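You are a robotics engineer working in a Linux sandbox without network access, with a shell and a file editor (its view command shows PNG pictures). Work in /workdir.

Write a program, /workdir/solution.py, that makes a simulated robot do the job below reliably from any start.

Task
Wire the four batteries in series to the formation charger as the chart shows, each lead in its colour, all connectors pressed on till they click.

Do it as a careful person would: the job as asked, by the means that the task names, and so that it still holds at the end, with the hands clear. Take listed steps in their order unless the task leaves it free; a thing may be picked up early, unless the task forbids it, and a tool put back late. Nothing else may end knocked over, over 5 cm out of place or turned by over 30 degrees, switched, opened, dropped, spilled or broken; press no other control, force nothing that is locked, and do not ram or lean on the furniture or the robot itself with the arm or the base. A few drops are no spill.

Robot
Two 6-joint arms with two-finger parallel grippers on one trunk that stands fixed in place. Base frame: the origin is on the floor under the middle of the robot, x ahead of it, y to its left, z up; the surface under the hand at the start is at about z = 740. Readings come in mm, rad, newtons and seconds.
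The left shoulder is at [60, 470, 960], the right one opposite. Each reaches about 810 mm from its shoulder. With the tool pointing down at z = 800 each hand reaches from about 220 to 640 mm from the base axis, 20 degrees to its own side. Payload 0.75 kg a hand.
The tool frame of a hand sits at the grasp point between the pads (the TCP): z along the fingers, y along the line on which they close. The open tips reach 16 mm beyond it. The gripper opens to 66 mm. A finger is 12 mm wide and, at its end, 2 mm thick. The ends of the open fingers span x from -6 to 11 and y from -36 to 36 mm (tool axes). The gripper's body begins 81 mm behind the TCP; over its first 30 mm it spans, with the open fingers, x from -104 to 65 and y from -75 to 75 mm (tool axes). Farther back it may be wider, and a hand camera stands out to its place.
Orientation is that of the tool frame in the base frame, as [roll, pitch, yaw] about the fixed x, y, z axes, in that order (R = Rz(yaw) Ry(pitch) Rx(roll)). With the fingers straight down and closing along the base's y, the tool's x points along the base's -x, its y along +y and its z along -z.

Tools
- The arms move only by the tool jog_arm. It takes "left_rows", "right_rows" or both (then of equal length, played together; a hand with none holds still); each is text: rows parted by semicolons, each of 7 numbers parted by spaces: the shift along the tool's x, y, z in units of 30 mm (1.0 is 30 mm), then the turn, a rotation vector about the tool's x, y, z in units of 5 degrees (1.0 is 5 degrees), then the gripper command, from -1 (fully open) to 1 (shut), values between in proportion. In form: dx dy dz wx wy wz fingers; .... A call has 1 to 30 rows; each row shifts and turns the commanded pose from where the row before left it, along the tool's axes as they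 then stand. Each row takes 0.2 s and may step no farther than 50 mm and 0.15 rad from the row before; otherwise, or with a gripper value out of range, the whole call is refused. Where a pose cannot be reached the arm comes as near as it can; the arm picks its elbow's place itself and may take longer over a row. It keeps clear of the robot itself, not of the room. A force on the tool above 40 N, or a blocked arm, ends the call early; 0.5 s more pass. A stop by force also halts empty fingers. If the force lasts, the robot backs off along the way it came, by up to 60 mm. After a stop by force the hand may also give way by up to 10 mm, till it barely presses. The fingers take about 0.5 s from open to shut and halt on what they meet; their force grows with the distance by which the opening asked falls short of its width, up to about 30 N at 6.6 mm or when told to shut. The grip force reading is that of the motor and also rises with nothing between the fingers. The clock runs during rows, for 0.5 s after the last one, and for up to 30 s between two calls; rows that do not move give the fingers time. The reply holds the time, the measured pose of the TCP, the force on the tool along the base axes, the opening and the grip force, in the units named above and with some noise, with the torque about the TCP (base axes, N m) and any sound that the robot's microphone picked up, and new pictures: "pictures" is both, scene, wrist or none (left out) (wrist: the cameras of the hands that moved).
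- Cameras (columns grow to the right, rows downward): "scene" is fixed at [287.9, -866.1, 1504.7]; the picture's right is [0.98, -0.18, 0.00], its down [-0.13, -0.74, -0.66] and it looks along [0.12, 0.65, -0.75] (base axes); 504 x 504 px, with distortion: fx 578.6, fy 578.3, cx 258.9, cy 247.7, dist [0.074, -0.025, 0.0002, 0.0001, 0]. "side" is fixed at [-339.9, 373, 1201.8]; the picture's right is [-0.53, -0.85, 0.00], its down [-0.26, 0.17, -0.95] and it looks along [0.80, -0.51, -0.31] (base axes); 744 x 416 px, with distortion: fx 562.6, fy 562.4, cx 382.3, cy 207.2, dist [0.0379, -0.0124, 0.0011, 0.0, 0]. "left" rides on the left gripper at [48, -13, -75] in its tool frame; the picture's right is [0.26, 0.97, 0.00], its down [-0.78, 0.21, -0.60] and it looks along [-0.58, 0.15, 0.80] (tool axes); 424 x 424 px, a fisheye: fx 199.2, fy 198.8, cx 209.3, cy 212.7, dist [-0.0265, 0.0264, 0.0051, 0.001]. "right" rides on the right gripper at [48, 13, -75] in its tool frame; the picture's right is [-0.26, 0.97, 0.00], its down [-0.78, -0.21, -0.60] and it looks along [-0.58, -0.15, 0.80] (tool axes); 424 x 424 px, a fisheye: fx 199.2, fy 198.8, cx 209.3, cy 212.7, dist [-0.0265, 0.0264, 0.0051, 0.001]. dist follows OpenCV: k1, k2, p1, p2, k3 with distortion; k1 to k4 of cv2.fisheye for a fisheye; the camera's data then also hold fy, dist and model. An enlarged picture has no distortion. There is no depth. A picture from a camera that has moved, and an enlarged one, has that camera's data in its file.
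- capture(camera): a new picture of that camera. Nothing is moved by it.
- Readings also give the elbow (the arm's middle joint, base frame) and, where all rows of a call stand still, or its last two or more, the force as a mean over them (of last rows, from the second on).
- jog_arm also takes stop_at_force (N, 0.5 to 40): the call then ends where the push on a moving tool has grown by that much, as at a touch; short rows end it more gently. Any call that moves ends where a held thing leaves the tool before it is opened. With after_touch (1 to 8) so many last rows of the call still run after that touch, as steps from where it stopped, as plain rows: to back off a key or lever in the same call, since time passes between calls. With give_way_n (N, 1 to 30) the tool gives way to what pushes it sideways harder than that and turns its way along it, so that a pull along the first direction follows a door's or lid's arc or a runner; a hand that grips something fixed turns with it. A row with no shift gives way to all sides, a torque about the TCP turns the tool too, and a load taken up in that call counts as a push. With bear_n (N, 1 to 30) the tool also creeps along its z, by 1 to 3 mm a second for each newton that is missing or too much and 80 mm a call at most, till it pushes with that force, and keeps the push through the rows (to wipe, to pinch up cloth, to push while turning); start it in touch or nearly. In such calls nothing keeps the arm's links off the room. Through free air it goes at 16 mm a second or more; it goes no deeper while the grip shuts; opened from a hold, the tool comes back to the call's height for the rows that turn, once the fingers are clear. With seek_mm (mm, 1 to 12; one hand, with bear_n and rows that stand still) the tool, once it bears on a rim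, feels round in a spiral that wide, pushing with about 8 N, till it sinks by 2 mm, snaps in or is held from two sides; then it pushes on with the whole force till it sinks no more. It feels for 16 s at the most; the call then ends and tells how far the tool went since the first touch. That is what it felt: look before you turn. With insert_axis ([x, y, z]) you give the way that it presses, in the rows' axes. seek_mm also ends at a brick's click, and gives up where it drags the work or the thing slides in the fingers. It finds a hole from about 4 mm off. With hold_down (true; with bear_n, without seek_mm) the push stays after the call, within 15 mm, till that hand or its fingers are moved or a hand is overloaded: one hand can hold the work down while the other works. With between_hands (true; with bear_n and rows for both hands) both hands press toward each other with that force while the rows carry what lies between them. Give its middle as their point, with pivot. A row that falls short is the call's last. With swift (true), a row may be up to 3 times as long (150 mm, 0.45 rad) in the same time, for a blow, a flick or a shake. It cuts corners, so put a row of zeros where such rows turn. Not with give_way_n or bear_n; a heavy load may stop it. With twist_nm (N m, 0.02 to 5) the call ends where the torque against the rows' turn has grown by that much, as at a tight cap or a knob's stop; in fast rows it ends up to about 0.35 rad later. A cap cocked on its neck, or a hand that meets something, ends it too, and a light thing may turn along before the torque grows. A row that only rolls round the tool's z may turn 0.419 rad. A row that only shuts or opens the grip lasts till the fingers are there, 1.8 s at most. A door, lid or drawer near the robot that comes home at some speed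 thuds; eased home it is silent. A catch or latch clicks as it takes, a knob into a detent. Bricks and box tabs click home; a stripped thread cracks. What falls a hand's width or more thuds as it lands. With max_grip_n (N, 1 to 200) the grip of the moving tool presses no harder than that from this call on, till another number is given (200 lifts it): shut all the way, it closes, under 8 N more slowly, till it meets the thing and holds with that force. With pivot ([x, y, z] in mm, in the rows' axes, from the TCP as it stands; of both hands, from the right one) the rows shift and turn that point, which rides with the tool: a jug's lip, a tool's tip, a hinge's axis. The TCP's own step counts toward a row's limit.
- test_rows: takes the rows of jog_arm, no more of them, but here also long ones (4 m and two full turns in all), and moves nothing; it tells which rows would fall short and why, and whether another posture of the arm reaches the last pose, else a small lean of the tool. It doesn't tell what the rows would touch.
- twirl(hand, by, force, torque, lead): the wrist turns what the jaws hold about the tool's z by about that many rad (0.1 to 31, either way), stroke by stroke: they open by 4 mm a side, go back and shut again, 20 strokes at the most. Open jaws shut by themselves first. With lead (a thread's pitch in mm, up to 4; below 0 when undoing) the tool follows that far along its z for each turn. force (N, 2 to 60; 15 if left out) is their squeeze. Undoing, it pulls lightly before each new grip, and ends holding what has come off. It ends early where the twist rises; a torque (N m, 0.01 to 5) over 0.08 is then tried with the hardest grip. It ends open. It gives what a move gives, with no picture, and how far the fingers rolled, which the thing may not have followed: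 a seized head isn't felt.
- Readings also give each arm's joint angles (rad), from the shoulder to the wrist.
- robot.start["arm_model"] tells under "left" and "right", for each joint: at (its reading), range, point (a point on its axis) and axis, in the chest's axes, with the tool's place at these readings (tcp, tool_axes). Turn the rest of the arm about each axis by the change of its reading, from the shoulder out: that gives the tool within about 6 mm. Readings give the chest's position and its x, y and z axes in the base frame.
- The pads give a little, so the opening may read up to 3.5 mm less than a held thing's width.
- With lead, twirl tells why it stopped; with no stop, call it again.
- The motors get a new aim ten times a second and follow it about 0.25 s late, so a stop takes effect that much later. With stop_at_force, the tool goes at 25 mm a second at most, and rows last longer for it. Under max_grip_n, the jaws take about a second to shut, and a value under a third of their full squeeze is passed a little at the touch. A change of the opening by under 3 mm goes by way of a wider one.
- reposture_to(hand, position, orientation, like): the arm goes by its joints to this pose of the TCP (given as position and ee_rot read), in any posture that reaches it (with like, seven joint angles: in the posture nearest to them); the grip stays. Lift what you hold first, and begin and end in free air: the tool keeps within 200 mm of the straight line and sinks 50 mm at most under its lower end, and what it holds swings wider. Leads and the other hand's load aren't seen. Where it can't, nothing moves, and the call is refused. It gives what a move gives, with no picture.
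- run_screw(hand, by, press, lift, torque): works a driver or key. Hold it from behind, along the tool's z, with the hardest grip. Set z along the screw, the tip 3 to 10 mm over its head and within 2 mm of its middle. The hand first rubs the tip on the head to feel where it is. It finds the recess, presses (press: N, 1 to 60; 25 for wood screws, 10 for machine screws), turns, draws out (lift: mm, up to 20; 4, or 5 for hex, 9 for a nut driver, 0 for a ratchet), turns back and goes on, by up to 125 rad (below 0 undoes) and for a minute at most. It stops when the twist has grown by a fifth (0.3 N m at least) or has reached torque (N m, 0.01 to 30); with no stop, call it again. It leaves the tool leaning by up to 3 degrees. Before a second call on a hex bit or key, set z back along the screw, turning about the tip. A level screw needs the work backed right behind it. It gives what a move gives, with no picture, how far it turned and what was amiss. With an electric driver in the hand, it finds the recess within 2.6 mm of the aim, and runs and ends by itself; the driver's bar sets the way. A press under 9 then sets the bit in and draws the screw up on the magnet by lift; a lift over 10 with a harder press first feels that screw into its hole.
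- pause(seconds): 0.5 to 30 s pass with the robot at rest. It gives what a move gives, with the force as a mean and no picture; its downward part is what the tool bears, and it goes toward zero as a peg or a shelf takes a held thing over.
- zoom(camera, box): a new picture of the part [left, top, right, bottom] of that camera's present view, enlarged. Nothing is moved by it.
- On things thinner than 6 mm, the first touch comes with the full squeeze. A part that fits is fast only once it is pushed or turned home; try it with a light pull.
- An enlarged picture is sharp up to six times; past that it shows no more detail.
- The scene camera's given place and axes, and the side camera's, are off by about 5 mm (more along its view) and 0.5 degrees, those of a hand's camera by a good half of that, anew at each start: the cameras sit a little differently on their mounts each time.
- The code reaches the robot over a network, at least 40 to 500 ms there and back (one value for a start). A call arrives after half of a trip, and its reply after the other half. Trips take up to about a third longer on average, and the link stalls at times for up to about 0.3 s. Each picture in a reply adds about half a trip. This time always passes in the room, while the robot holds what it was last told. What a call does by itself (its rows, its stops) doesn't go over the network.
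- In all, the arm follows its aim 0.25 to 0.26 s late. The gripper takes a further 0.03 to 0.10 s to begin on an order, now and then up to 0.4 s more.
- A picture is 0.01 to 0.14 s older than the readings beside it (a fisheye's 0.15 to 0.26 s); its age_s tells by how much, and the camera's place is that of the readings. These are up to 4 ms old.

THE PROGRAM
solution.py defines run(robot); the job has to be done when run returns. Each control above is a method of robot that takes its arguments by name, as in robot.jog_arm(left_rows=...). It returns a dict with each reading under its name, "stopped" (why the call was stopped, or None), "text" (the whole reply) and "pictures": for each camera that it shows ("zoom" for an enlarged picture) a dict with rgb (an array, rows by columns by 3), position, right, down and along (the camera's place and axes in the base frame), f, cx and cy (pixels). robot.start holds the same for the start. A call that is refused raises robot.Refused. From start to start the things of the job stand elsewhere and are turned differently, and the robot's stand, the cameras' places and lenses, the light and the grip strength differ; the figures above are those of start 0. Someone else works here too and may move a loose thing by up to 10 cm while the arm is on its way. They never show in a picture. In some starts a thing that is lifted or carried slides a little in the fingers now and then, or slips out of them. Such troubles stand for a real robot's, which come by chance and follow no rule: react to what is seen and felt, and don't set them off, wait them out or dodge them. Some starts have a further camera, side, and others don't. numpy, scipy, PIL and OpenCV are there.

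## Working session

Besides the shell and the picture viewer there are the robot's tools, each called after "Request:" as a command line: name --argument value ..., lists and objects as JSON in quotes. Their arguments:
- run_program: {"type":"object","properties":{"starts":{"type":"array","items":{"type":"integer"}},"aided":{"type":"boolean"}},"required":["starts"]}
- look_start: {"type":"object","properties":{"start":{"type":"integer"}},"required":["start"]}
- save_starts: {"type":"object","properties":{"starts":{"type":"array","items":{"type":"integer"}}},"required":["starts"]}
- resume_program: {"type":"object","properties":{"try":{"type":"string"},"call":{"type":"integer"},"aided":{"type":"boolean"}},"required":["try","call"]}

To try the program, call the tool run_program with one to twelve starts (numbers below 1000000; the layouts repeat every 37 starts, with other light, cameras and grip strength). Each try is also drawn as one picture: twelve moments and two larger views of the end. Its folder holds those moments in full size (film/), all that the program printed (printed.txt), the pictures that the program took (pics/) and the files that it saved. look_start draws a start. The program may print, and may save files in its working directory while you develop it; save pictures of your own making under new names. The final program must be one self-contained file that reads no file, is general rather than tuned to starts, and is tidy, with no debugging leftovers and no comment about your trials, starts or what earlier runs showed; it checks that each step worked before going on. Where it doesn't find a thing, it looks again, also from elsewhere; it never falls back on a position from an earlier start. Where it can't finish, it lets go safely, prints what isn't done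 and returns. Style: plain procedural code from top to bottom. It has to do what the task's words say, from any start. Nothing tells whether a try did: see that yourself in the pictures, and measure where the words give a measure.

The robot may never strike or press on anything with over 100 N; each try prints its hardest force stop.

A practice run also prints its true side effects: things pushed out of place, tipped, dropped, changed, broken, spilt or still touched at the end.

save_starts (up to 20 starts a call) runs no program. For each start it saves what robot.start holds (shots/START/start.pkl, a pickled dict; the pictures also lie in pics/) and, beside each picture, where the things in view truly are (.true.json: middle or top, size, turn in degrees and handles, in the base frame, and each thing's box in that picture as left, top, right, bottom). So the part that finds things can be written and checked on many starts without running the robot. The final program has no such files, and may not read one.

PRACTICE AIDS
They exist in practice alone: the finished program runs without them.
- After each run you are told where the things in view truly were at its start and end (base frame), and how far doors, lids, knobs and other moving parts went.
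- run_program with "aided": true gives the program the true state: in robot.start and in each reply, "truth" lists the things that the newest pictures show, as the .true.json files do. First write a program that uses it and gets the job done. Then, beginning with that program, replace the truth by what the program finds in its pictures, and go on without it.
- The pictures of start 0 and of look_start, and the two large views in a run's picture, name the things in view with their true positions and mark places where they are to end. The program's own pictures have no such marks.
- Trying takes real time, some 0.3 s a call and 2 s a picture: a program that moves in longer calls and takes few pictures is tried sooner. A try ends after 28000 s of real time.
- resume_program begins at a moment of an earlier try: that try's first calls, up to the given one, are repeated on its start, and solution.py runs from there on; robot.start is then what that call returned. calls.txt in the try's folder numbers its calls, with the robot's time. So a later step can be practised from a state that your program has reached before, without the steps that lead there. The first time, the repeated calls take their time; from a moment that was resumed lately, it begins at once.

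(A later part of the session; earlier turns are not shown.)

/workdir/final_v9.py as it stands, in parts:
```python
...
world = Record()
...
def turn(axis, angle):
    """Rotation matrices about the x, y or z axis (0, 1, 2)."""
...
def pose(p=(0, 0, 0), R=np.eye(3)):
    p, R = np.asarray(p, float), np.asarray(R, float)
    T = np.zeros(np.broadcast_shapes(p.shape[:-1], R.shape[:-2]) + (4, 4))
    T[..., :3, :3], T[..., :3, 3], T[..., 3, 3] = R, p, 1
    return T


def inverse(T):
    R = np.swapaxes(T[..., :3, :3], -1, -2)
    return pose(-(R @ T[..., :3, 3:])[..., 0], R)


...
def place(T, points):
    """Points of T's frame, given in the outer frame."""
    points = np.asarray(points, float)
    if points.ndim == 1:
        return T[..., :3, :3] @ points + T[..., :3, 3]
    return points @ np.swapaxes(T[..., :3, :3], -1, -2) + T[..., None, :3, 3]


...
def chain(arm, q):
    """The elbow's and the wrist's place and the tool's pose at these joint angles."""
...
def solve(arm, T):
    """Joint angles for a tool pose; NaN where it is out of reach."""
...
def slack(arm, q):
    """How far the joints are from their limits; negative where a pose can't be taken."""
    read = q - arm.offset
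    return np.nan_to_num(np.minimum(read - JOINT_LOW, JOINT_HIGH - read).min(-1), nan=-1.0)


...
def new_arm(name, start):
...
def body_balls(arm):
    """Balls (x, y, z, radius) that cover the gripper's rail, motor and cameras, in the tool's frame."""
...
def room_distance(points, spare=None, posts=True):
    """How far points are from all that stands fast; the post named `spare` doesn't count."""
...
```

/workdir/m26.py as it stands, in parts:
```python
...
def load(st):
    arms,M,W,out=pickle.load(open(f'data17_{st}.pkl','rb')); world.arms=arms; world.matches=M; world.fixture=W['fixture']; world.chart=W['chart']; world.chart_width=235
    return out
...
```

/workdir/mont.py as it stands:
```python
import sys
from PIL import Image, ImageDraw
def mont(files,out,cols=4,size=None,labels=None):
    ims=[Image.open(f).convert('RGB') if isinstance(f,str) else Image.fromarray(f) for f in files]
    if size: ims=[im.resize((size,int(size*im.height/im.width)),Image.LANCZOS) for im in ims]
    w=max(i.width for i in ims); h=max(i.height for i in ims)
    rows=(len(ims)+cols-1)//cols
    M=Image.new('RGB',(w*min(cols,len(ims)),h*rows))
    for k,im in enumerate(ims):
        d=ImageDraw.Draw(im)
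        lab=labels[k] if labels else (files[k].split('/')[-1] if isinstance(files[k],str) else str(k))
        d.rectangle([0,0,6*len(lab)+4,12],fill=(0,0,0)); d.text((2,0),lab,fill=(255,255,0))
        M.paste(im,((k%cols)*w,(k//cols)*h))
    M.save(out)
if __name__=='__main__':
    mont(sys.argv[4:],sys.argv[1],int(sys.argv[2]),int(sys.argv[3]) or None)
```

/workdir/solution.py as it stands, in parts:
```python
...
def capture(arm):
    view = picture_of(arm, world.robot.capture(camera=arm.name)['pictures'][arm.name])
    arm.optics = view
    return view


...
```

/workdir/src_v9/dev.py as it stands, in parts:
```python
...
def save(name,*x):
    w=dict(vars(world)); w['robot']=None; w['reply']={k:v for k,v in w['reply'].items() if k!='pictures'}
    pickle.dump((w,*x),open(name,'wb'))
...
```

View /workdir/view/a.png

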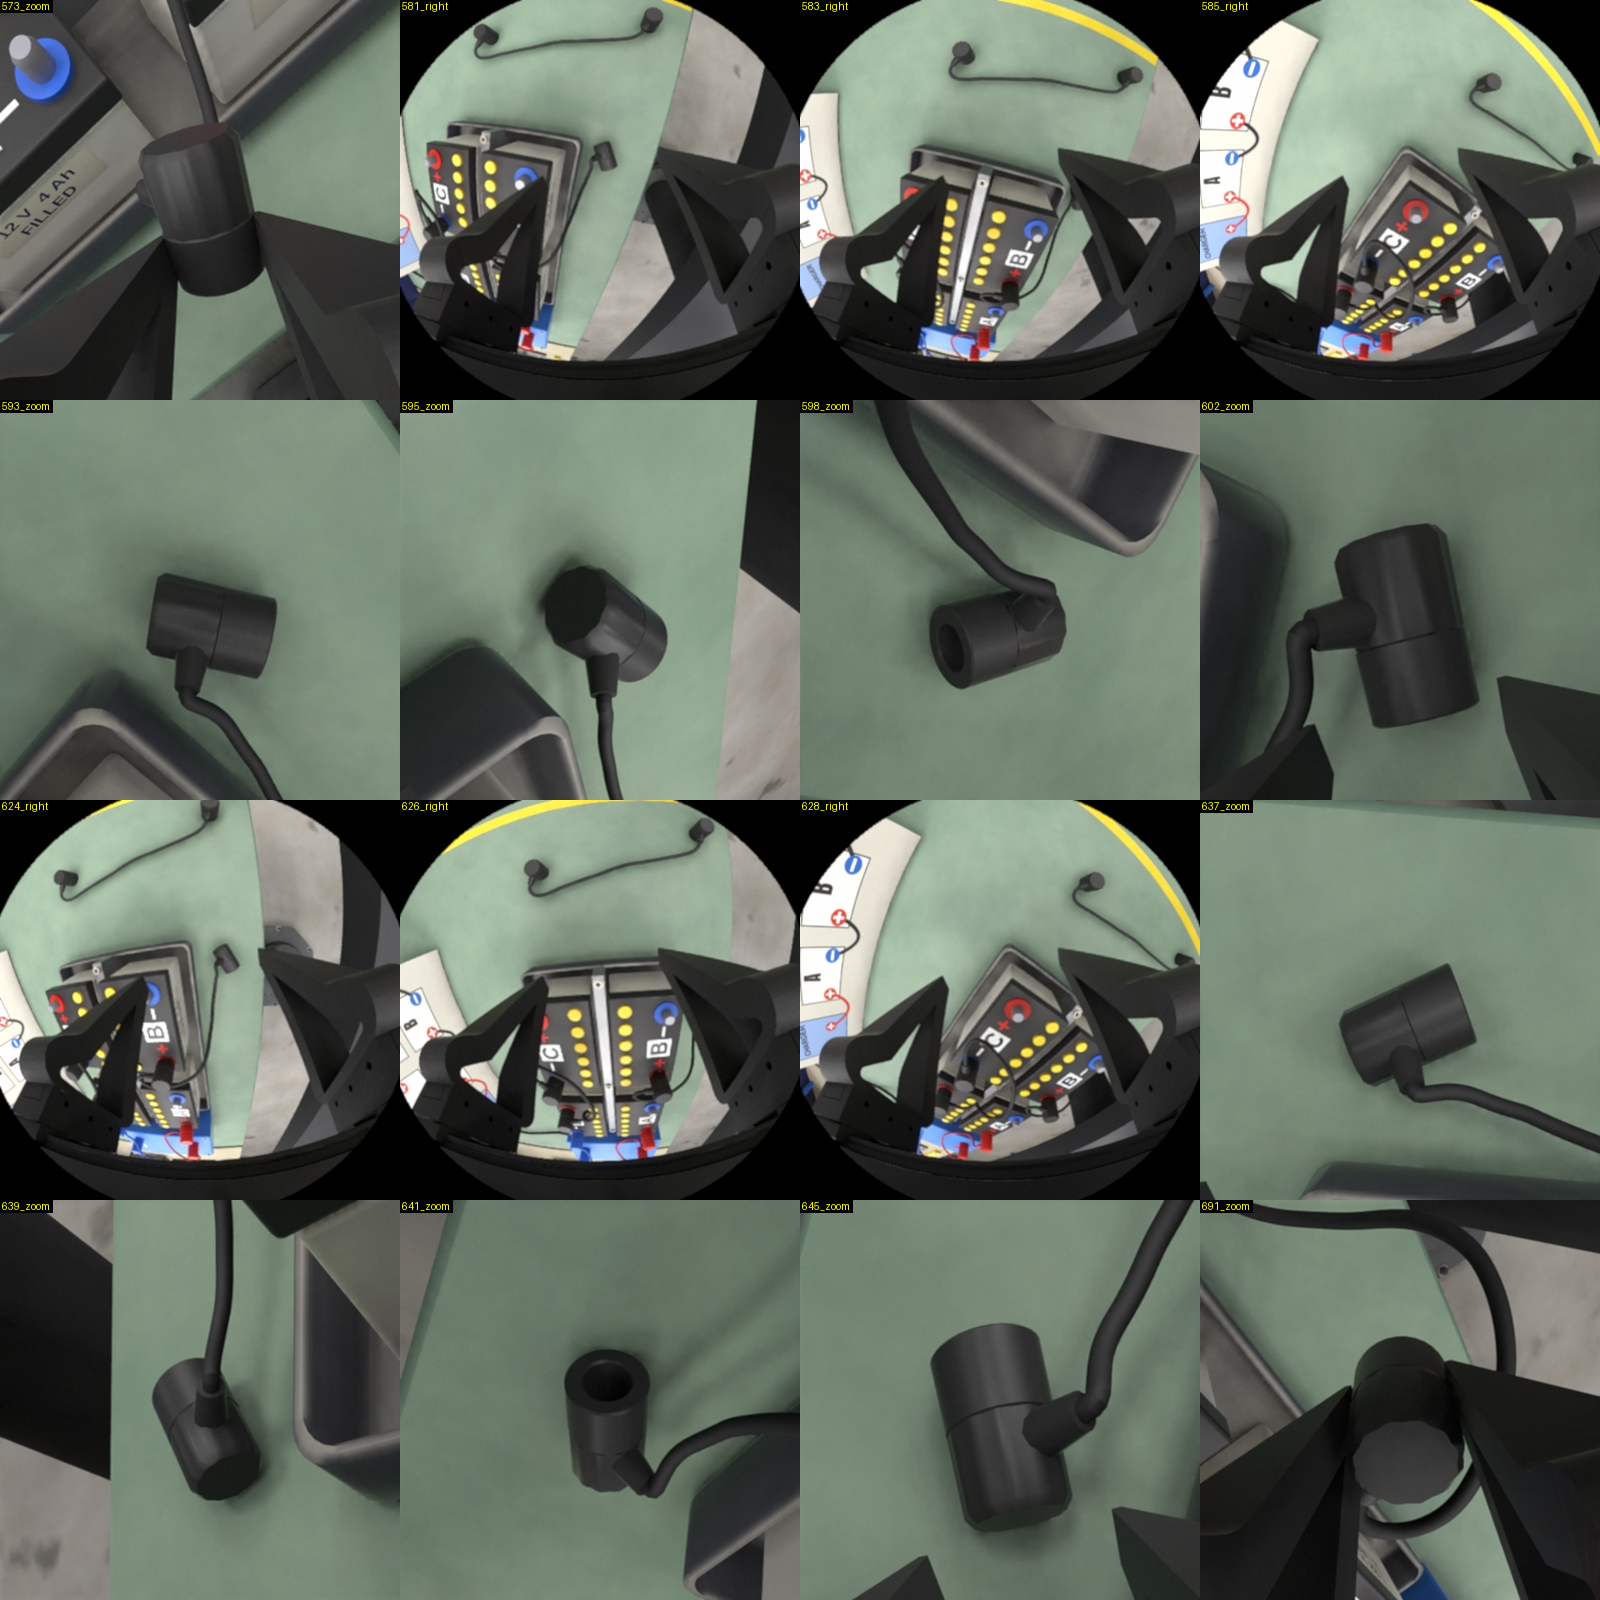

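```bash
cd /workdir; awk 'NR>=595 && NR<=740 {d=$2-p; p=$2; printf "%s:%s%.1f ", $1, ($4=="jog_arm"?"":$4" "), d}' runs/032_start306/calls.txt; echo; grep -n "def pivot_plans" -A48 src/d_plan.py; grep -n "def resting_poses" -A40 src/d_plan.py; python3 -c "
from mont import mont
import glob
mont(['runs/032_start306/film/09_1237s.png','runs/033_start306/film/10_1172s.png','runs/033_start306/film/11_1262s.png'],'view/a.png',3,520,['1237','1172','1262'])
"
```

```text
595:1260.7 596:reposture_to 0.8 597:1.2 598:1.2 599:1.2 600:1.2 601:1.4 602:1.3 603:2.0 604:3.8 605:capture 0.1 606:3.9 607:capture 0.1 608:2.4 609:capture 0.1 610:2.0 611:capture 0.1 612:4.6 613:capture 0.1 614:2.1 615:capture 0.1 616:13.3 617:1.4 618:1.4 619:1.2 620:1.0 621:1.0 622:1.0 623:1.0 624:1.4 625:1.0 626:1.1 627:1.0 628:1.0 629:1.1 630:1.8 631:1.2 632:1.2 633:1.2 634:1.8 635:2.7 636:zoom 0.1 637:8.6 638:3.3 639:1.1 640:1.2 641:1.0 642:3.1 643:1.2 644:1.2 645:1.2 646:1.1 647:1.2 648:1.2 649:1.0 650:3.1 651:1.4 652:2.0 653:2.0 654:1.2 655:1.1 656:1.0 657:1.0 658:1.0 659:1.0 660:1.0 661:1.8 662:1.2 663:1.2 664:1.2 665:1.2 666:1.2 667:1.2 668:0.9 669:1.6 670:2.4 671:capture 0.0 672:1.8 673:capture 0.1 674:2.0 675:capture 0.1 676:2.3 677:capture 0.1 678:2.0 679:capture 0.1 680:2.1 681:capture 0.1 682:10.9 683:zoom 0.1 684:3.4 685:zoom 0.0 686:6.8 687:1.0 688:zoom 0.1 689:7.4 690:1.5 691:1.4 692:zoom 0.1 693:1.4 694:1.2 695:1.2 696:1.0 697:1.8 698:1.8 699:7.1 700:3.2 701:1.6 702:1.2 703:1.0 704:18.0 705:1.5 706:1.5 707:2.0 708:8.7 709:capture 0.1 710:2.0 711:capture 0.1 712:3.4 713:capture 0.1 714:2.1 715:capture 0.1 716:4.6 717:capture 0.1 718:2.2 719:capture 0.1 720:10.7 721:zoom 0.0 722:2.6 723:zoom 0.1 724:4.6 725:zoom 0.1 726:9.4 727:1.4 728:1.4 729:zoom 0.0 730:1.5 731:1.0 732:1.1 733:1.2 734:1.0 735:1.1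 736:1.0 737:1.0 738:1.7 739:1.9 740:6.8 
263:def pivot_plans(arm, held, post, anchor):
264-    """Ways to pivot the held connector for plugging: it lies on the table, and the tool swings toward its top.
265-
266-    Each is a cost, the tool's poses and the connector's last pose in the tool's frame; the best come first.
267-    """
268-    (spots, spot_cost), plans = open_spots(anchor, 60, 180, tool(arm)[:3, 3]), []
269-    for lean in np.sign(lean_of(held)) * np.radians([30, 37, 44, 51, 57, 63, 70]):
270-        stages = pivoted(held, np.linspace(lean_of(held), lean, 9))
271-        gaps = boot_gap(inverse(stages))
272-        fallen_short = pivoted(held, lean + 0.12 * np.sign(lean))
273-        seating = seating_cost(arm, post, stages[-1]) + min(seating_cost(arm, post, fallen_short), 4)
274-        own = shortfall(gaps[-1], 4.0, -0.5) + shortfall(gaps[1:].min(), 1.0, -1.0) + seating / 2
275-        if abs(lean) > abs(lean_of(held)) - 0.1 or np.isinf(own):
276-            continue
277-        rim, dip = np.array([RADIUS, 0, HEIGHT]), np.clip(abs(lean_of(stages)) - np.pi / 2, 0, 0.6)
278-        for roll in (0, -0.25, 0.25):
279-            spin = turn(2, roll - np.arctan2(stages[-1, 2, 1], stages[-1, 2, 0]))
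280-            C = lying_poses(spots)[:, :, None] @ pose(rim, turn(1, dip)) @ pose(-rim, spin)
281-            T, roots = C @ inverse(stages), place(C[:, :, -1], CABLE_HANGS)
282-            (first, q_first), (last, q_last) = (posture_cost(arm, T[:, :, k], 35 * UP) for k in (0, -1))
283-            detour = 20 * (1 - np.sum(C[:, :, -1, :3, 0] * unit(anchor - roots), -1))
284-            taut = ramp(cable_needed(anchor, roots.reshape(-1, 3)).reshape(detour.shape) + detour, 185, 245)
285-            cost = own + 0.3 * spot_cost[:, None] + 0.5 * first + last + shortfall(-spin[0, 0], -0.1, -0.4)
286-            cost += abs(roll) + 0.005 * detour + 2.5 * taut
287-            cost += np.nan_to_num(0.1 * abs(q_first[..., 5] - joints(arm)[5]) + 0.3 * abs(q_first - q_last).max(-1))
288-            plans += [(row.min(), T[k, row.argmin()], stages[-1]) for k, row in enumerate(cost) if row.min() < np.inf]
289-    return sorted(plans, key=lambda plan: plan[0])
226:def resting_poses(arm, held, post, anchor, busy):
227-    """Tool poses at which the held connector is just over a free spot of the table, away from `busy`; best first."""
228-    heading, tilt = combinations(HEADINGS[::2], angle_range(-50, 51, 10))
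229-    R = turn(2, heading) @ turn(1, tilt) @ DOWN
230-    top, boot = R @ held[:3, 2], R @ held[:3, 0]
231-    rise, pointing = top[:, 2], np.round(np.arctan2(top[:, 1], top[:, 0]) / HEADINGS[2]).astype(int)
232-    height = HEIGHT / 2 * abs(rise) + RADIUS * np.sqrt(1 - np.minimum(rise ** 2, 1))
233-    height = np.maximum(height, BOOT_RADIUS - BOOT_END * boot[:, 2]) + 2
234-    own = np.interp(rise, [-1, -0.75, -0.1, 0.1, 0.9, 0.99], [4, 1.5, 0, 0, 1, 0]) + 0.3 * tilt ** 2
235-    (spots, costs), poses = open_spots(anchor, 110, 200, tool(arm)[:3, 3]), []
236-    for spot, cost, later in zip(spots, costs, prospects(spots, post)):
237-        T = pose(shifted_to(spot, TABLE) + height[:, None] * UP - R @ middle_of(held), R)
238-        total, q = posture_cost(arm, T, -50 * R[:, :, 2])
239-        total = 0.5 * total + own + cost + 0.3 * (1 - boot @ unit(anchor - spot))
240-        total += 0.1 * np.nan_to_num(abs(q[:, 5] - joints(arm)[5]))
241-        blurred = (2 * later + np.roll(later, 1) + np.roll(later, -1)) / 4
242-        total += 0.6 * np.where(abs(rise) < 0.75, blurred[pointing], later.mean())
243-        total += 3 * ramp(norm(spot - busy), 150, 50)
244-        total += sum(0.5 * ramp(norm(spot - other), 50, 20) for other in world.tried)
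245-        poses += [(total[k], T[k]) for k in np.argsort(total)[:2] if np.isfinite(total[k])]
246-    return [T for _, T in sorted(poses, key=lambda item: item[0])]
247-
248-
249-def lean_of(held):
250-    """By how much the fingers lean from the held connector's axis."""
251-    return np.arctan2(held[..., 0, 2], -held[..., 2, 2])
252-
253-
254-def pivoted(held, lean):
255-    """The pose in the tool's frame of the held connector once it has pivoted between the pads to this lean."""
256-    return pose(PINCH, turn(1, lean_of(held) - lean)) @ pose(-PINCH) @ held
257-
258-
259-def seating_cost(arm, post, held):
260-    return seat_costs(arm, post, inverse(held)[None])[0].min()
261-
262-
263-def pivot_plans(arm, held, post, anchor):
264-    """Ways to pivot the held connector for plugging: it lies on the table, and the tool swings toward its top.
265-
266-    Each is a cost, the tool's poses and the connector's last pose in the tool's frame; the best come first.
```

```bash
cd /workdir; cat > probe.py <<'E'
import numpy as np
from PIL import Image
def run(robot):
    print(robot.start['text'])
    for cam in ('scene','side','right'):
        try: Image.fromarray(np.asarray(robot.capture(camera=cam)['pictures'][cam]['rgb'])).save(f'my_{cam}.png')
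        except Exception as e: print(cam,e)
E
cp probe.py solution.py
```

```text
(no output)
```

Request:
resume_program --try "032_start306" --call 565

```text
start 306: the program ran to its end; ended at 1205 s after 3 calls; force stops 1, the hardest at 157 N; side effects: form plug1b is still touched; form black lead1 is still touched; picture: runs/035_start306/film.png
truly, at the start (base frame, mm): red lead middle [421.0, 268.0, 749.0]; red connector middle [324.0, 217.0, 756.0], turned 4.0 degrees; red connector middle [529.0, 261.0, 756.0], turned -172.0 degrees; black lead middle [448.0, -334.0, 752.0]; black connector middle [324.0, -373.0, 756.0], turned 13.0 degrees; black connector middle [529.0, -329.0, 756.0], turned -62.0 degrees; black lead middle [446.0, -374.0, 753.0]; black connector middle [334.0, -429.0, 756.0], turned 72.0 degrees; black connector middle [539.0, -385.0, 756.0], turned 64.0 degrees; black lead middle [448.0, -477.0, 749.0]; black connector middle [324.0, -483.0, 756.0], turned -8.0 degrees; black connector middle [528.0, -440.0, 756.0], turned -87.0 degrees; blue lead middle [458.0, 313.0, 751.0]; blue connector middle [334.0, 271.0, 756.0], turned -4.0 degrees; blue connector middle [539.0, 315.0, 756.0], turned 67.0 degrees
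truly, at the end (base frame, mm): red lead middle [439.0, 107.0, 841.0]; red connector middle [412.0, 24.0, 847.0], turned 76.0 degrees; red connector middle [413.0, 120.0, 847.0], turned 111.0 degrees; black lead middle [380.0, -179.0, 811.0]; black connector middle [413.0, -136.0, 847.0], turned -4.0 degrees; black connector middle [316.0, -266.0, 756.0], turned 13.0 degrees; black lead middle [446.0, -374.0, 753.0]; black connector middle [334.0, -429.0, 756.0], turned 72.0 degrees; black connector middle [539.0, -385.0, 756.0], turned 64.0 degrees; black lead middle [516.0, -144.0, 861.0]; black connector middle [537.0, -64.0, 848.0], turned -157.0 degrees; black connector middle [537.0, -136.0, 847.0], turned -60.0 degrees; blue lead middle [519.0, 123.0, 865.0]; blue connector middle [537.0, 24.0, 847.0], turned 103.0 degrees; blue connector middle [537.0, 120.0, 847.0], turned 53.0 degrees; knurled thumb nut middle [400.0, -590.0, 750.0], turned -90.0 degrees
time: 1204.2
left_position: [331.0, 468.3, 1073.5]
left_ee_rot: [-3.129, 0.091, -3.112]
left_ft_force: [-0.1, 0.3, 0.2]
left_wrist_torque: [-0.02, 0.01, 0.02]
left_width: 30.8
left_finger_force: 0.1
left_joint angles: [0.0, -0.351, 0.0, 1.887, 0.01, 1.515, 0.028]
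left_elbow: [13.2, 469.9, 1262.0]
right_position: [316.3, -247.7, 769.2]
right_ee_rot: [-3.106, -0.375, -1.316]
right_ft_force: [1.3, 5.2, 2.2]
right_wrist_torque: [-0.09, 0.07, -0.03]
right_width: 20.9
right_finger_force: 20.2
right_joint angles: [0.901, 0.492, 0.0, 2.014, -0.417, 0.885, -0.627]
right_elbow: [181.1, -317.9, 1196.0]
right joints allow a turn about the tool's z of: [3.665, -2.443]
chest position: [-0.2, -0.1, 960.1]
chest axes: [[1.0, 0.0, 0.0], [0.0, 1.0, -0.0001], [0.0, 0.0001, 1.0]]
stops so far: 1, the hardest at 157 N
```

```bash
cd /workdir; cp final_v9.py solution.py; ls runs/035*
```

```text
calls.txt
film
film.png
my_right.png
my_scene.png
my_side.png
pics
printed.txt
solution.py
```

```bash
cd /workdir; cat > u1.py <<'E'
import json,numpy as np,sys
import final_v9 as S
from scipy.spatial.transform import Rotation as Ro
np.set_printoptions(precision=2,suppress=True)
def toolpose(n,side):
    j=json.load(open(f'runs/032_start306/pics/{n}.json'))
    return j
for n in ('332_zoom','573_zoom','192_zoom'):
    print(n,toolpose(n,0))
E
python3 u1.py; python3 -c "
import json;print(json.load(open('/workdir/fixes.json')).get(str(306%37)))"; python3 -c "
from mont import mont
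P='runs/032_start306/pics/'
mont([P+'332_zoom.png',P+'573_zoom.png','runs/035_start306/my_right.png','runs/034_start306/film/'+sorted(__import__('os').listdir('runs/034_start306/film'))[-1]],'view/a.png',2,700,['291','521','565','287'])
"
```

```text
332_zoom {'position': [287.8, -0.7, 816.8], 'right': [-0.8379, 0.4438, -0.3177], 'down': [-0.2835, 0.1435, 0.9482], 'along': [0.4664, 0.8845, 0.0056], 'f': 483.0, 'cx': 184.8, 'cy': 367.2, 'age_s': 0.157}
573_zoom {'position': [277.1, -76.7, 976.9], 'right': [-0.5963, -0.7645, -0.2446], 'down': [-0.7773, 0.6261, -0.0621], 'along': [0.2006, 0.1531, -0.9676], 'f': 456.8, 'cx': 219.0, 'cy': 334.7, 'age_s': 0.201}
192_zoom {'position': [606.6, 57.6, 956.6], 'right': [0.0836, -0.9717, 0.2209], 'down': [-0.994, -0.0655, 0.0882], 'along': [-0.0711, -0.2269, -0.9713], 'f': 617.5, 'cx': 224.0, 'cy': 277.7, 'age_s': 0.175}
[475, -100]
```

View /workdir/view/a.png

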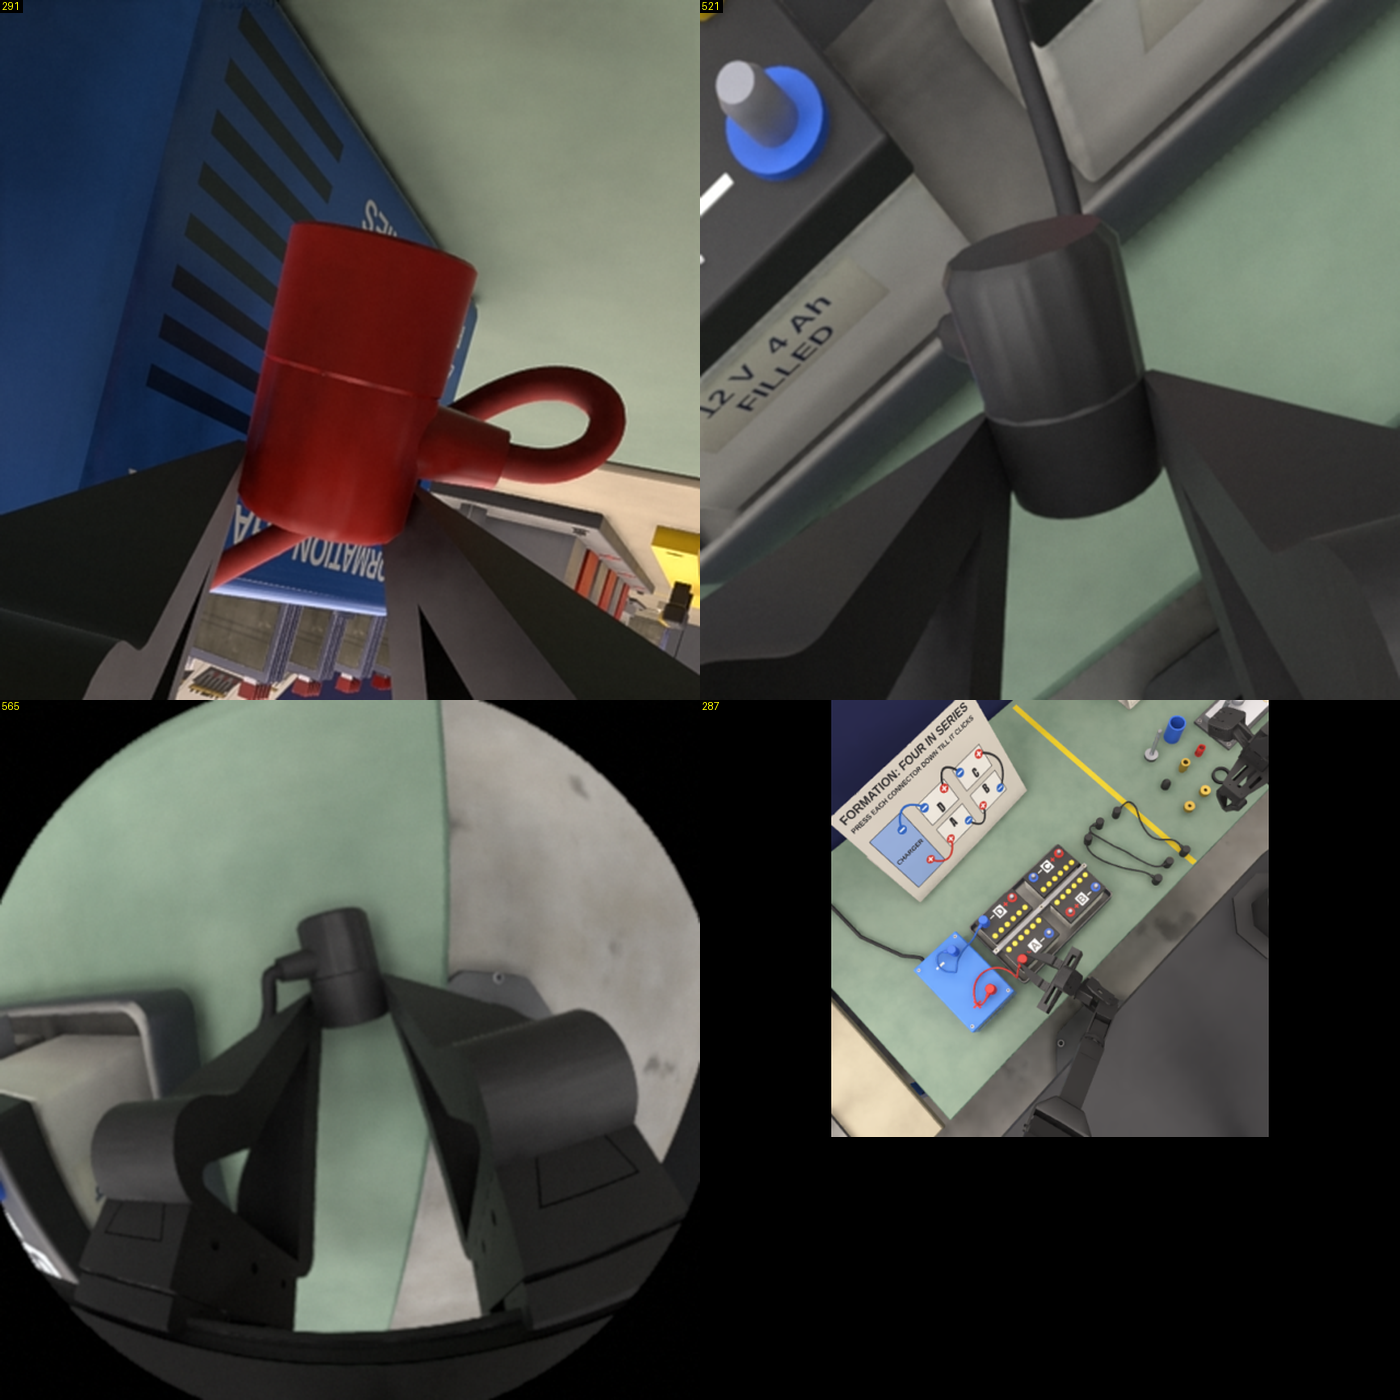

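```bash
cd /workdir; cat > u1.py <<'E'
import json,numpy as np,sys,pickle
import final_v9 as S
from scipy.spatial.transform import Rotation as Ro
np.set_printoptions(precision=3,suppress=True,linewidth=160)
st=pickle.load(open('shots/0/start.pkl','rb'))
arms={n:S.new_arm(n,st) for n in ('left','right')}
S.world.arms=list(arms.values()); S.world.fixture=S.pose((475,-100,0)); S.world.chart=None; S.world.loose=[]; S.world.plugged={'D-':1,'charger-':1,'charger+':1}
def toolpose(n,arm):
    j=json.load(open(f'runs/032_start306/pics/{n}.json'))
    C=S.pose(j['position'],Ro.from_matrix(np.column_stack([j['right'],j['down'],j['along']])).as_matrix())
    return C@S.inverse(arm.mount)
arm=arms['left']
T=toolpose('332_zoom',arm); print(T); q1=S.solve(arm,T); print('q',q1,'slack',S.slack(arm,q1))
T0=S.pose([383.3,6.9,865.7+12],Ro.from_euler('xyz',[-2.772,1.37,-2.579]).as_matrix()); q0=S.solve(arm,T0); print(q0)
best=[]
for y in (0,-.7,.7):
  for p in (0,-.4,.4):
    for r in (0,-.4,.4):
        R=S.turn(2,y)@T0[:3,:3]@S.turn(1,p)@S.turn(0,r)
        best.append((round(Ro.from_matrix(R.T@T[:3,:3]).magnitude(),3),y,p,r))
print(sorted(best)[:4])
e,w,_=S.chain(arm,q1); print('elbow',e,'wrist',w)
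b=S.body_balls(arm); P=S.place(T,b[:,:3]); d=S.room_distance(P)-b[:,3]
for k in np.argsort(d)[:6]: print(b[k],P[k],d[k])
print('conn',S.place(T0,(12,0,20)),S.place(T,(12,0,20)))
print(st['arm_model']['left']['range'])
E
python3 u1.py; grep -h "stops so far\|hardest" -r runs/0[23]*/printed.txt | head -5
```

```text
[[ -0.264  -0.797   0.543 331.138]
 [ -0.508   0.594   0.624  78.138]
 [ -0.82   -0.111  -0.561 812.818]
 [  0.      0.      0.      1.   ]]
q [ 1.266  0.982  1.12  -0.787  1.66   2.446] slack 0.22814998165032419
[ 1.315  0.922  1.288 -1.46   1.404  2.267]
[(0.051, 0.7, 0.4, 0), (0.4, 0.7, 0.4, -0.4), (0.406, 0.7, 0.4, 0.4), (0.413, 0.7, 0, 0)]
elbow [ 144.921  200.265 1076.754] wrist [222.618 -46.523 924.903]
[ 10.  60. -98.  18.] [227.427  47.498 852.932] 17.700109840651884
[-10.  60. -98.  18.] [232.699  57.657 869.334] 31.020659281869413
[ 10.  40. -98.  18.] [243.367  35.627 855.162] 33.321902837797225
[   0.    0. -185.   50.] [230.607 -37.347 916.652] 36.33654894168285
[   0.    0. -135.   42.] [257.777  -6.135 888.589] 38.623928092439584
[-10.  40. -98.  18.] [248.639  45.785 871.564] 45.27446240441061
conn [400.587   9.26  862.221] [338.844  84.528 791.751]
[[-3.05433, 3.05433], [-1.81514, 1.22173], [0.0, 0.0], [0.03491, 3.10669], [-3.05433, 3.05433], [-1.8326, 2.19911], [-3.05433, 3.05433]]
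stops so far: 1, the hardest at 157 N
stops so far: 1, the hardest at 157 N
```

```bash
cd /workdir; sed -i "s/('scene','side','right')/('scene','side','right','left')/" probe.py; cp probe.py solution.py
```

```text
(no output)
```

Request:
resume_program --try "032_start306" --call 343

```text
start 306: the program ran to its end; ended at 726 s after 4 calls; force stops 0; side effects: form plug3b is still touched; picture: runs/036_start306/film.png
truly, at the start (base frame, mm): red lead middle [421.0, 268.0, 749.0]; red connector middle [324.0, 217.0, 756.0], turned 4.0 degrees; red connector middle [529.0, 261.0, 756.0], turned -172.0 degrees; black lead middle [448.0, -334.0, 752.0]; black connector middle [324.0, -373.0, 756.0], turned 13.0 degrees; black connector middle [529.0, -329.0, 756.0], turned -62.0 degrees; black lead middle [446.0, -374.0, 753.0]; black connector middle [334.0, -429.0, 756.0], turned 72.0 degrees; black connector middle [539.0, -385.0, 756.0], turned 64.0 degrees; black lead middle [448.0, -477.0, 749.0]; black connector middle [324.0, -483.0, 756.0], turned -8.0 degrees; black connector middle [528.0, -440.0, 756.0], turned -87.0 degrees; blue lead middle [458.0, 313.0, 751.0]; blue connector middle [334.0, 271.0, 756.0], turned -4.0 degrees; blue connector middle [539.0, 315.0, 756.0], turned 67.0 degrees
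truly, at the end (base frame, mm): red lead middle [439.0, 107.0, 841.0]; red connector middle [412.0, 24.0, 847.0], turned 76.0 degrees; red connector middle [413.0, 120.0, 847.0], turned 111.0 degrees; black lead middle [448.0, -334.0, 752.0]; black connector middle [324.0, -373.0, 756.0], turned 13.0 degrees; black connector middle [529.0, -329.0, 756.0], turned -62.0 degrees; black lead middle [446.0, -374.0, 753.0]; black connector middle [334.0, -429.0, 756.0], turned 72.0 degrees; black connector middle [539.0, -385.0, 756.0], turned 64.0 degrees; black lead middle [592.0, -340.0, 879.0]; black connector middle [587.0, -347.0, 751.0], turned -68.0 degrees; black connector middle [595.0, -299.0, 968.0], turned -77.0 degrees; blue lead middle [519.0, 123.0, 865.0]; blue connector middle [537.0, 24.0, 847.0], turned 103.0 degrees; blue connector middle [537.0, 120.0, 847.0], turned 53.0 degrees; wiring chart middle [831.0, -104.0, 873.0], turned -85.0 degrees
time: 724.9
left_position: [331.1, 468.2, 1073.2]
left_ee_rot: [-3.129, 0.089, -3.112]
left_ft_force: [0.2, 0.3, 0.2]
left_mean force: [0.08, 0.01, 0.17]
left_wrist_torque: [0.02, 0.04, 0.0]
left_width: 30.8
left_finger_force: 0.0
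left_joint angles: [0.0, -0.349, 0.0, 1.887, 0.01, 1.515, 0.028]
left_elbow: [12.9, 469.9, 1262.0]
right_position: [595.4, -298.2, 977.4]
right_ee_rot: [3.062, 0.256, 2.147]
right_ft_force: [-2.8, -0.6, -1.0]
right_mean force: [-3.24, -1.21, -0.54]
right_wrist_torque: [-0.03, -0.03, 0.02]
right_width: 21.2
right_finger_force: 19.9
right_joint angles: [0.393, 0.686, 0.0, 0.834, -0.236, 1.496, 1.381]
right_elbow: [278.1, -380.0, 1153.9]
right joints allow a turn about the tool's z of: [1.571, -4.363]
chest position: [-0.2, -0.1, 960.1]
chest axes: [[1.0, 0.0, 0.0], [0.0, 1.0, 0.0], [0.0, 0.0, 1.0]]
```

```bash
cd /workdir; cp final_v9.py solution.py; ls runs/036*
```

```text
calls.txt
film
film.png
my_left.png
my_right.png
my_scene.png
my_side.png
pics
printed.txt
solution.py
```

```bash
cd /workdir; cp probe.py solution.py
```

```text
(no output)
```

Request:
resume_program --try "032_start306" --call 476

```text
start 306: the program ran to its end; ended at 1009 s after 4 calls; force stops 1, the hardest at 157 N; side effects: form plug1b is still touched; picture: runs/037_start306/film.png
truly, at the start (base frame, mm): red lead middle [421.0, 268.0, 749.0]; red connector middle [324.0, 217.0, 756.0], turned 4.0 degrees; red connector middle [529.0, 261.0, 756.0], turned -172.0 degrees; black lead middle [448.0, -334.0, 752.0]; black connector middle [324.0, -373.0, 756.0], turned 13.0 degrees; black connector middle [529.0, -329.0, 756.0], turned -62.0 degrees; black lead middle [446.0, -374.0, 753.0]; black connector middle [334.0, -429.0, 756.0], turned 72.0 degrees; black connector middle [539.0, -385.0, 756.0], turned 64.0 degrees; black lead middle [448.0, -477.0, 749.0]; black connector middle [324.0, -483.0, 756.0], turned -8.0 degrees; black connector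 middle [528.0, -440.0, 756.0], turned -87.0 degrees; blue lead middle [458.0, 313.0, 751.0]; blue connector middle [334.0, 271.0, 756.0], turned -4.0 degrees; blue connector middle [539.0, 315.0, 756.0], turned 67.0 degrees
truly, at the end (base frame, mm): red lead middle [439.0, 107.0, 841.0]; red connector middle [412.0, 24.0, 847.0], turned 76.0 degrees; red connector middle [413.0, 120.0, 847.0], turned 111.0 degrees; black lead middle [393.0, -240.0, 801.0]; black connector middle [413.0, -136.0, 847.0], turned -121.0 degrees; black connector middle [372.0, -298.0, 786.0], turned 138.0 degrees; black lead middle [446.0, -374.0, 753.0]; black connector middle [334.0, -429.0, 756.0], turned 72.0 degrees; black connector middle [539.0, -385.0, 756.0], turned 64.0 degrees; black lead middle [516.0, -144.0, 861.0]; black connector middle [537.0, -64.0, 848.0], turned -157.0 degrees; black connector middle [537.0, -136.0, 847.0], turned -60.0 degrees; blue lead middle [519.0, 123.0, 865.0]; blue connector middle [537.0, 24.0, 847.0], turned 103.0 degrees; blue connector middle [537.0, 120.0, 847.0], turned 53.0 degrees; knurled thumb nut middle [400.0, -590.0, 750.0], turned -90.0 degrees
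time: 1008.0
left_position: [331.0, 468.3, 1073.4]
left_ee_rot: [-3.129, 0.091, -3.112]
left_ft_force: [-0.1, 0.3, 0.2]
left_wrist_torque: [-0.02, 0.01, 0.02]
left_width: 30.8
left_finger_force: 0.1
left_joint angles: [0.0, -0.351, 0.0, 1.887, 0.01, 1.515, 0.028]
left_elbow: [13.2, 469.9, 1262.0]
right_position: [354.7, -313.4, 784.5]
right_ee_rot: [-3.124, -0.674, 1.037]
right_ft_force: [-2.2, 1.7, -0.7]
right_wrist_torque: [-0.07, 0.04, -0.08]
right_width: 20.6
right_finger_force: 20.2
right_joint angles: [0.201, 0.314, 0.0, 2.524, 1.883, 0.522, 0.496]
right_elbow: [206.1, -439.9, 1227.0]
right joints allow a turn about the tool's z of: [2.443, -3.491]
chest position: [-0.2, -0.1, 960.1]
chest axes: [[1.0, 0.0, 0.0], [0.0, 1.0, 0.0], [0.0, 0.0, 1.0]]
stops so far: 1, the hardest at 157 N
stopped in row 6 (right hand): the force on the tool passed its limit at 157 N (the readings are from after the stop); the commanded pose is now the measured one
```

```bash
cd /workdir; cp final_v9.py solution.py; ls runs/037*
```

```text
calls.txt
film
film.png
my_left.png
my_right.png
my_scene.png
my_side.png
pics
printed.txt
solution.py
```

```bash
cd /workdir; python3 -c "
from mont import mont
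import os
P='runs/037_start306/'
mont([P+'my_scene.png',P+'my_side.png',P+'my_right.png',P+'my_left.png',P+'film/'+sorted(os.listdir(P+'film'))[-1],'runs/032_start306/pics/518_zoom.png'],'view/a.png',3,620,['scene','side','right','left','film','468'])
"
```

```text
(no output)
```

View /workdir/view/a.png

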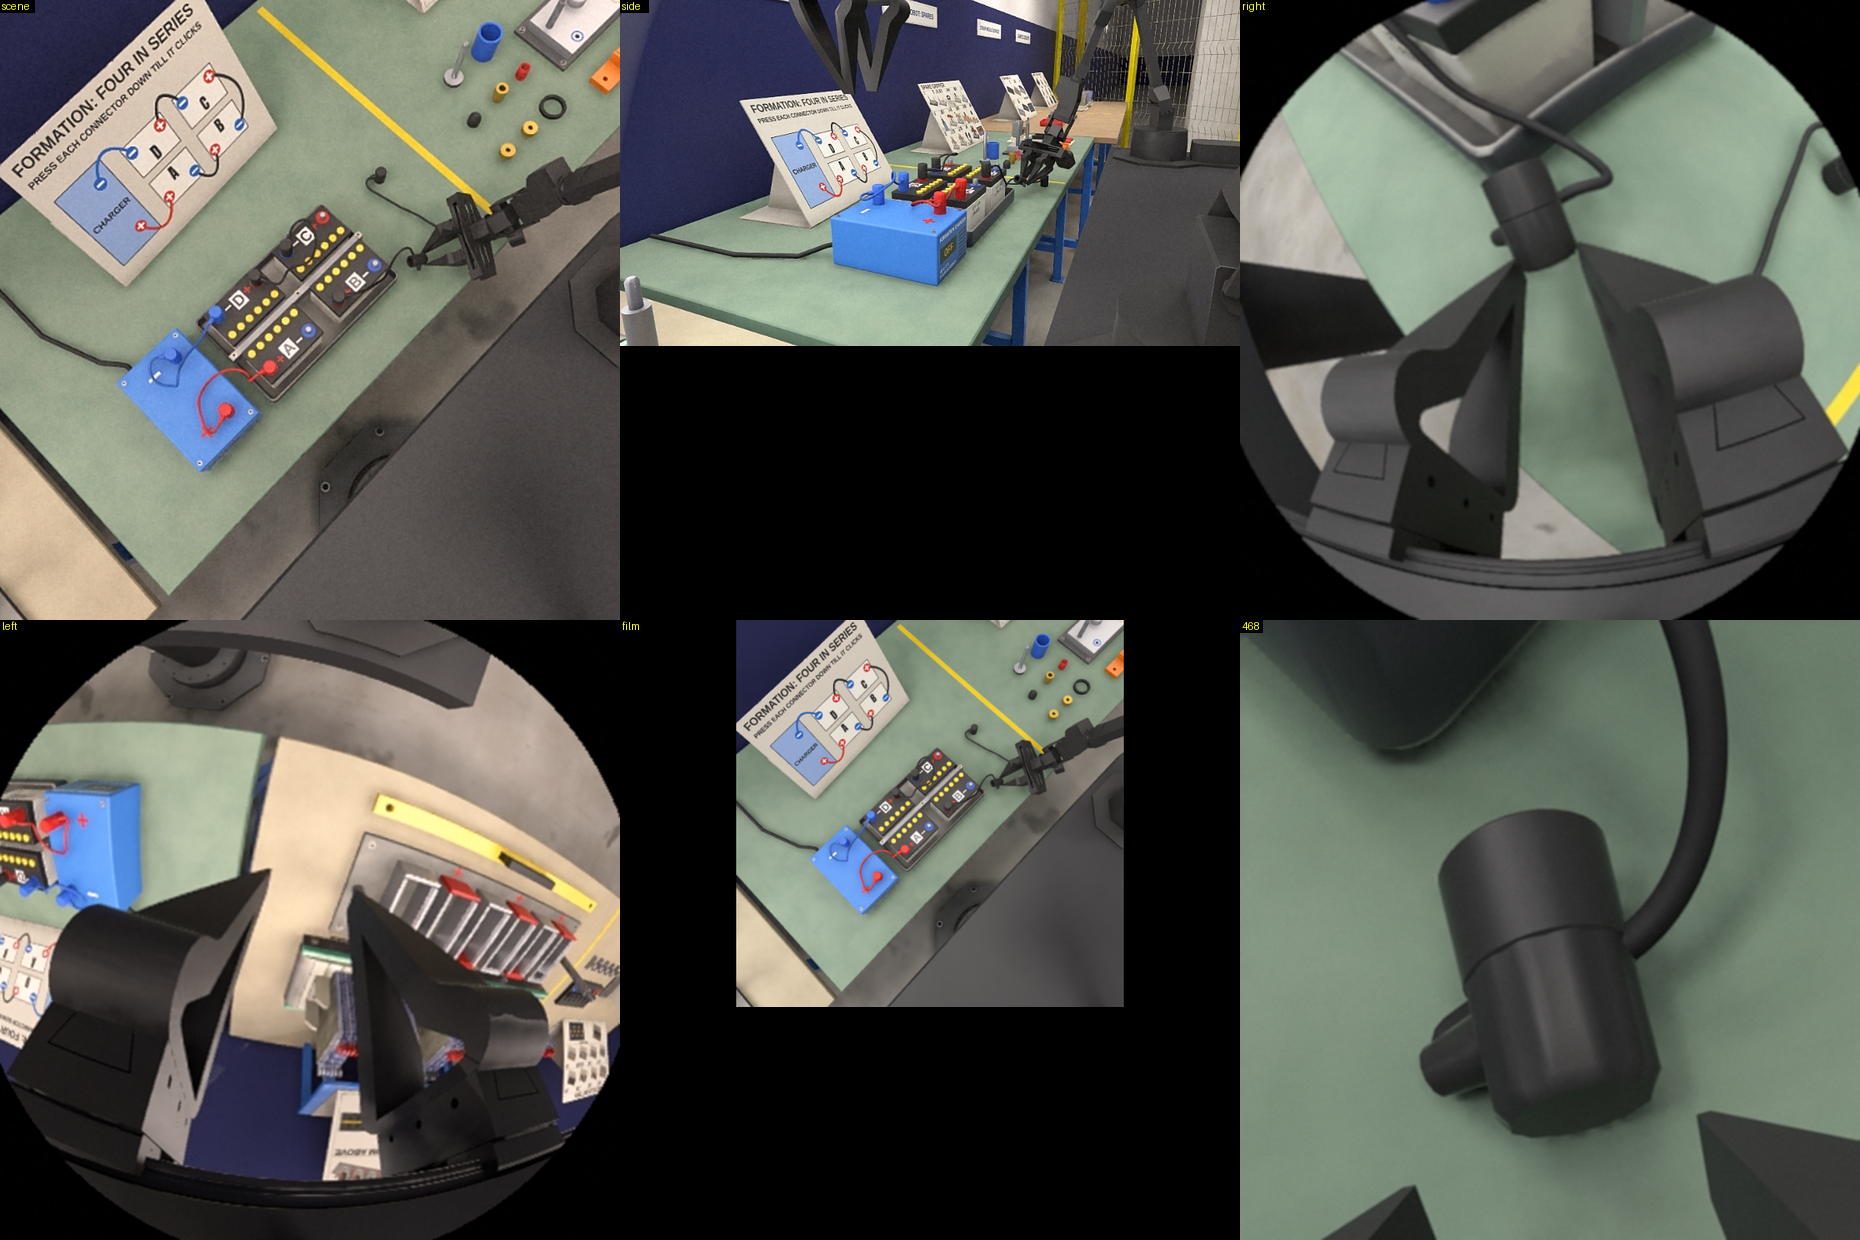

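```bash
cd /workdir; cat > probe2.py <<'E'
import numpy as np
from PIL import Image
from scipy.spatial.transform import Rotation as Ro
STEP, ROWS, CALLS = 7.0, 5, 1
def run(robot):
    r=robot.start
    print({k:r[k] for k in ('right_position','right_ft_force','right_width','right_joint angles')})
    def pic(n):
        Image.fromarray(np.asarray(robot.zoom(camera='right',box=[120,80,300,260])['pictures']['zoom']['rgb'])).save(f'my_{n}.png')
    pic('a')
    R=Ro.from_euler('xyz',r['right_ee_rot']).as_matrix(); d=R[2]*STEP/30
    for c in range(CALLS):
        r=robot.jog_arm(right_rows=';'.join([f'{d[0]:.5f} {d[1]:.5f} {d[2]:.5f} 0 0 0 1']*ROWS+['0 0 0 0 0 0 1']))
        print({k:r[k] for k in ('right_position','right_ft_force','right_width','stopped')})
        pic(c)
    r=robot.pause(seconds=2); print(r['text'][-200:])
E
cp probe2.py solution.py
```

```text
(no output)
```

Request:
resume_program --try "032_start306" --call 475

```text
start 306: the program ran to its end; ended at 1011 s after 4 calls; force stops 0; side effects: form plug1b is still touched; picture: runs/038_start306/film.png
truly, at the start (base frame, mm): red lead middle [421.0, 268.0, 749.0]; red connector middle [324.0, 217.0, 756.0], turned 4.0 degrees; red connector middle [529.0, 261.0, 756.0], turned -172.0 degrees; black lead middle [448.0, -334.0, 752.0]; black connector middle [324.0, -373.0, 756.0], turned 13.0 degrees; black connector middle [529.0, -329.0, 756.0], turned -62.0 degrees; black lead middle [446.0, -374.0, 753.0]; black connector middle [334.0, -429.0, 756.0], turned 72.0 degrees; black connector middle [539.0, -385.0, 756.0], turned 64.0 degrees; black lead middle [448.0, -477.0, 749.0]; black connector middle [324.0, -483.0, 756.0], turned -8.0 degrees; black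 connector middle [528.0, -440.0, 756.0], turned -87.0 degrees; blue lead middle [458.0, 313.0, 751.0]; blue connector middle [334.0, 271.0, 756.0], turned -4.0 degrees; blue connector middle [539.0, 315.0, 756.0], turned 67.0 degrees
truly, at the end (base frame, mm): red lead middle [439.0, 107.0, 841.0]; red connector middle [412.0, 24.0, 847.0], turned 76.0 degrees; red connector middle [413.0, 120.0, 847.0], turned 111.0 degrees; black lead middle [389.0, -239.0, 801.0]; black connector middle [413.0, -136.0, 847.0], turned -120.0 degrees; black connector middle [371.0, -298.0, 781.0], turned 152.0 degrees; black lead middle [446.0, -374.0, 753.0]; black connector middle [334.0, -429.0, 756.0], turned 72.0 degrees; black connector middle [539.0, -385.0, 756.0], turned 64.0 degrees; black lead middle [516.0, -144.0, 861.0]; black connector middle [537.0, -64.0, 848.0], turned -157.0 degrees; black connector middle [537.0, -136.0, 847.0], turned -60.0 degrees; blue lead middle [519.0, 123.0, 865.0]; blue connector middle [537.0, 24.0, 847.0], turned 103.0 degrees; blue connector middle [537.0, 120.0, 847.0], turned 53.0 degrees; knurled thumb nut middle [400.0, -590.0, 750.0], turned -90.0 degrees
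{'right_position': [352.9, -310.6, 760.0], 'right_ft_force': [-2.2, 0.7, 1.4], 'right_width': 20.7, 'right_joint angles': [0.206, 0.426, 0.0, 2.517, 2.051, 0.572, 0.305]}
{'right_position': [354.7, -310.0, 789.8], 'right_ft_force': [2.5, 0.2, -5.5], 'right_width': 20.7, 'stopped': None}
ht_joint angles: [0.204, 0.297, 0.0, 2.52, 1.841, 0.527, 0.538]
right_elbow: [201.9, -441.1, 1229.0]
chest position: [-0.2, -0.1, 960.1]
chest axes: [[1.0, 0.0, 0.0], [0.0, 1.0, 0.0], [0.0, 0.0, 1.0]]
```

```bash
cd /workdir; cp final_v9.py solution.py; ls runs/038*; python3 -c "
from mont import mont
P='runs/038_start306/'
mont([P+'my_a.png',P+'my_0.png'],'view/a.png',2,620,['gripped','lifted'])
"
```

```text
calls.txt
film
film.png
my_0.png
my_a.png
pics
printed.txt
solution.py
```

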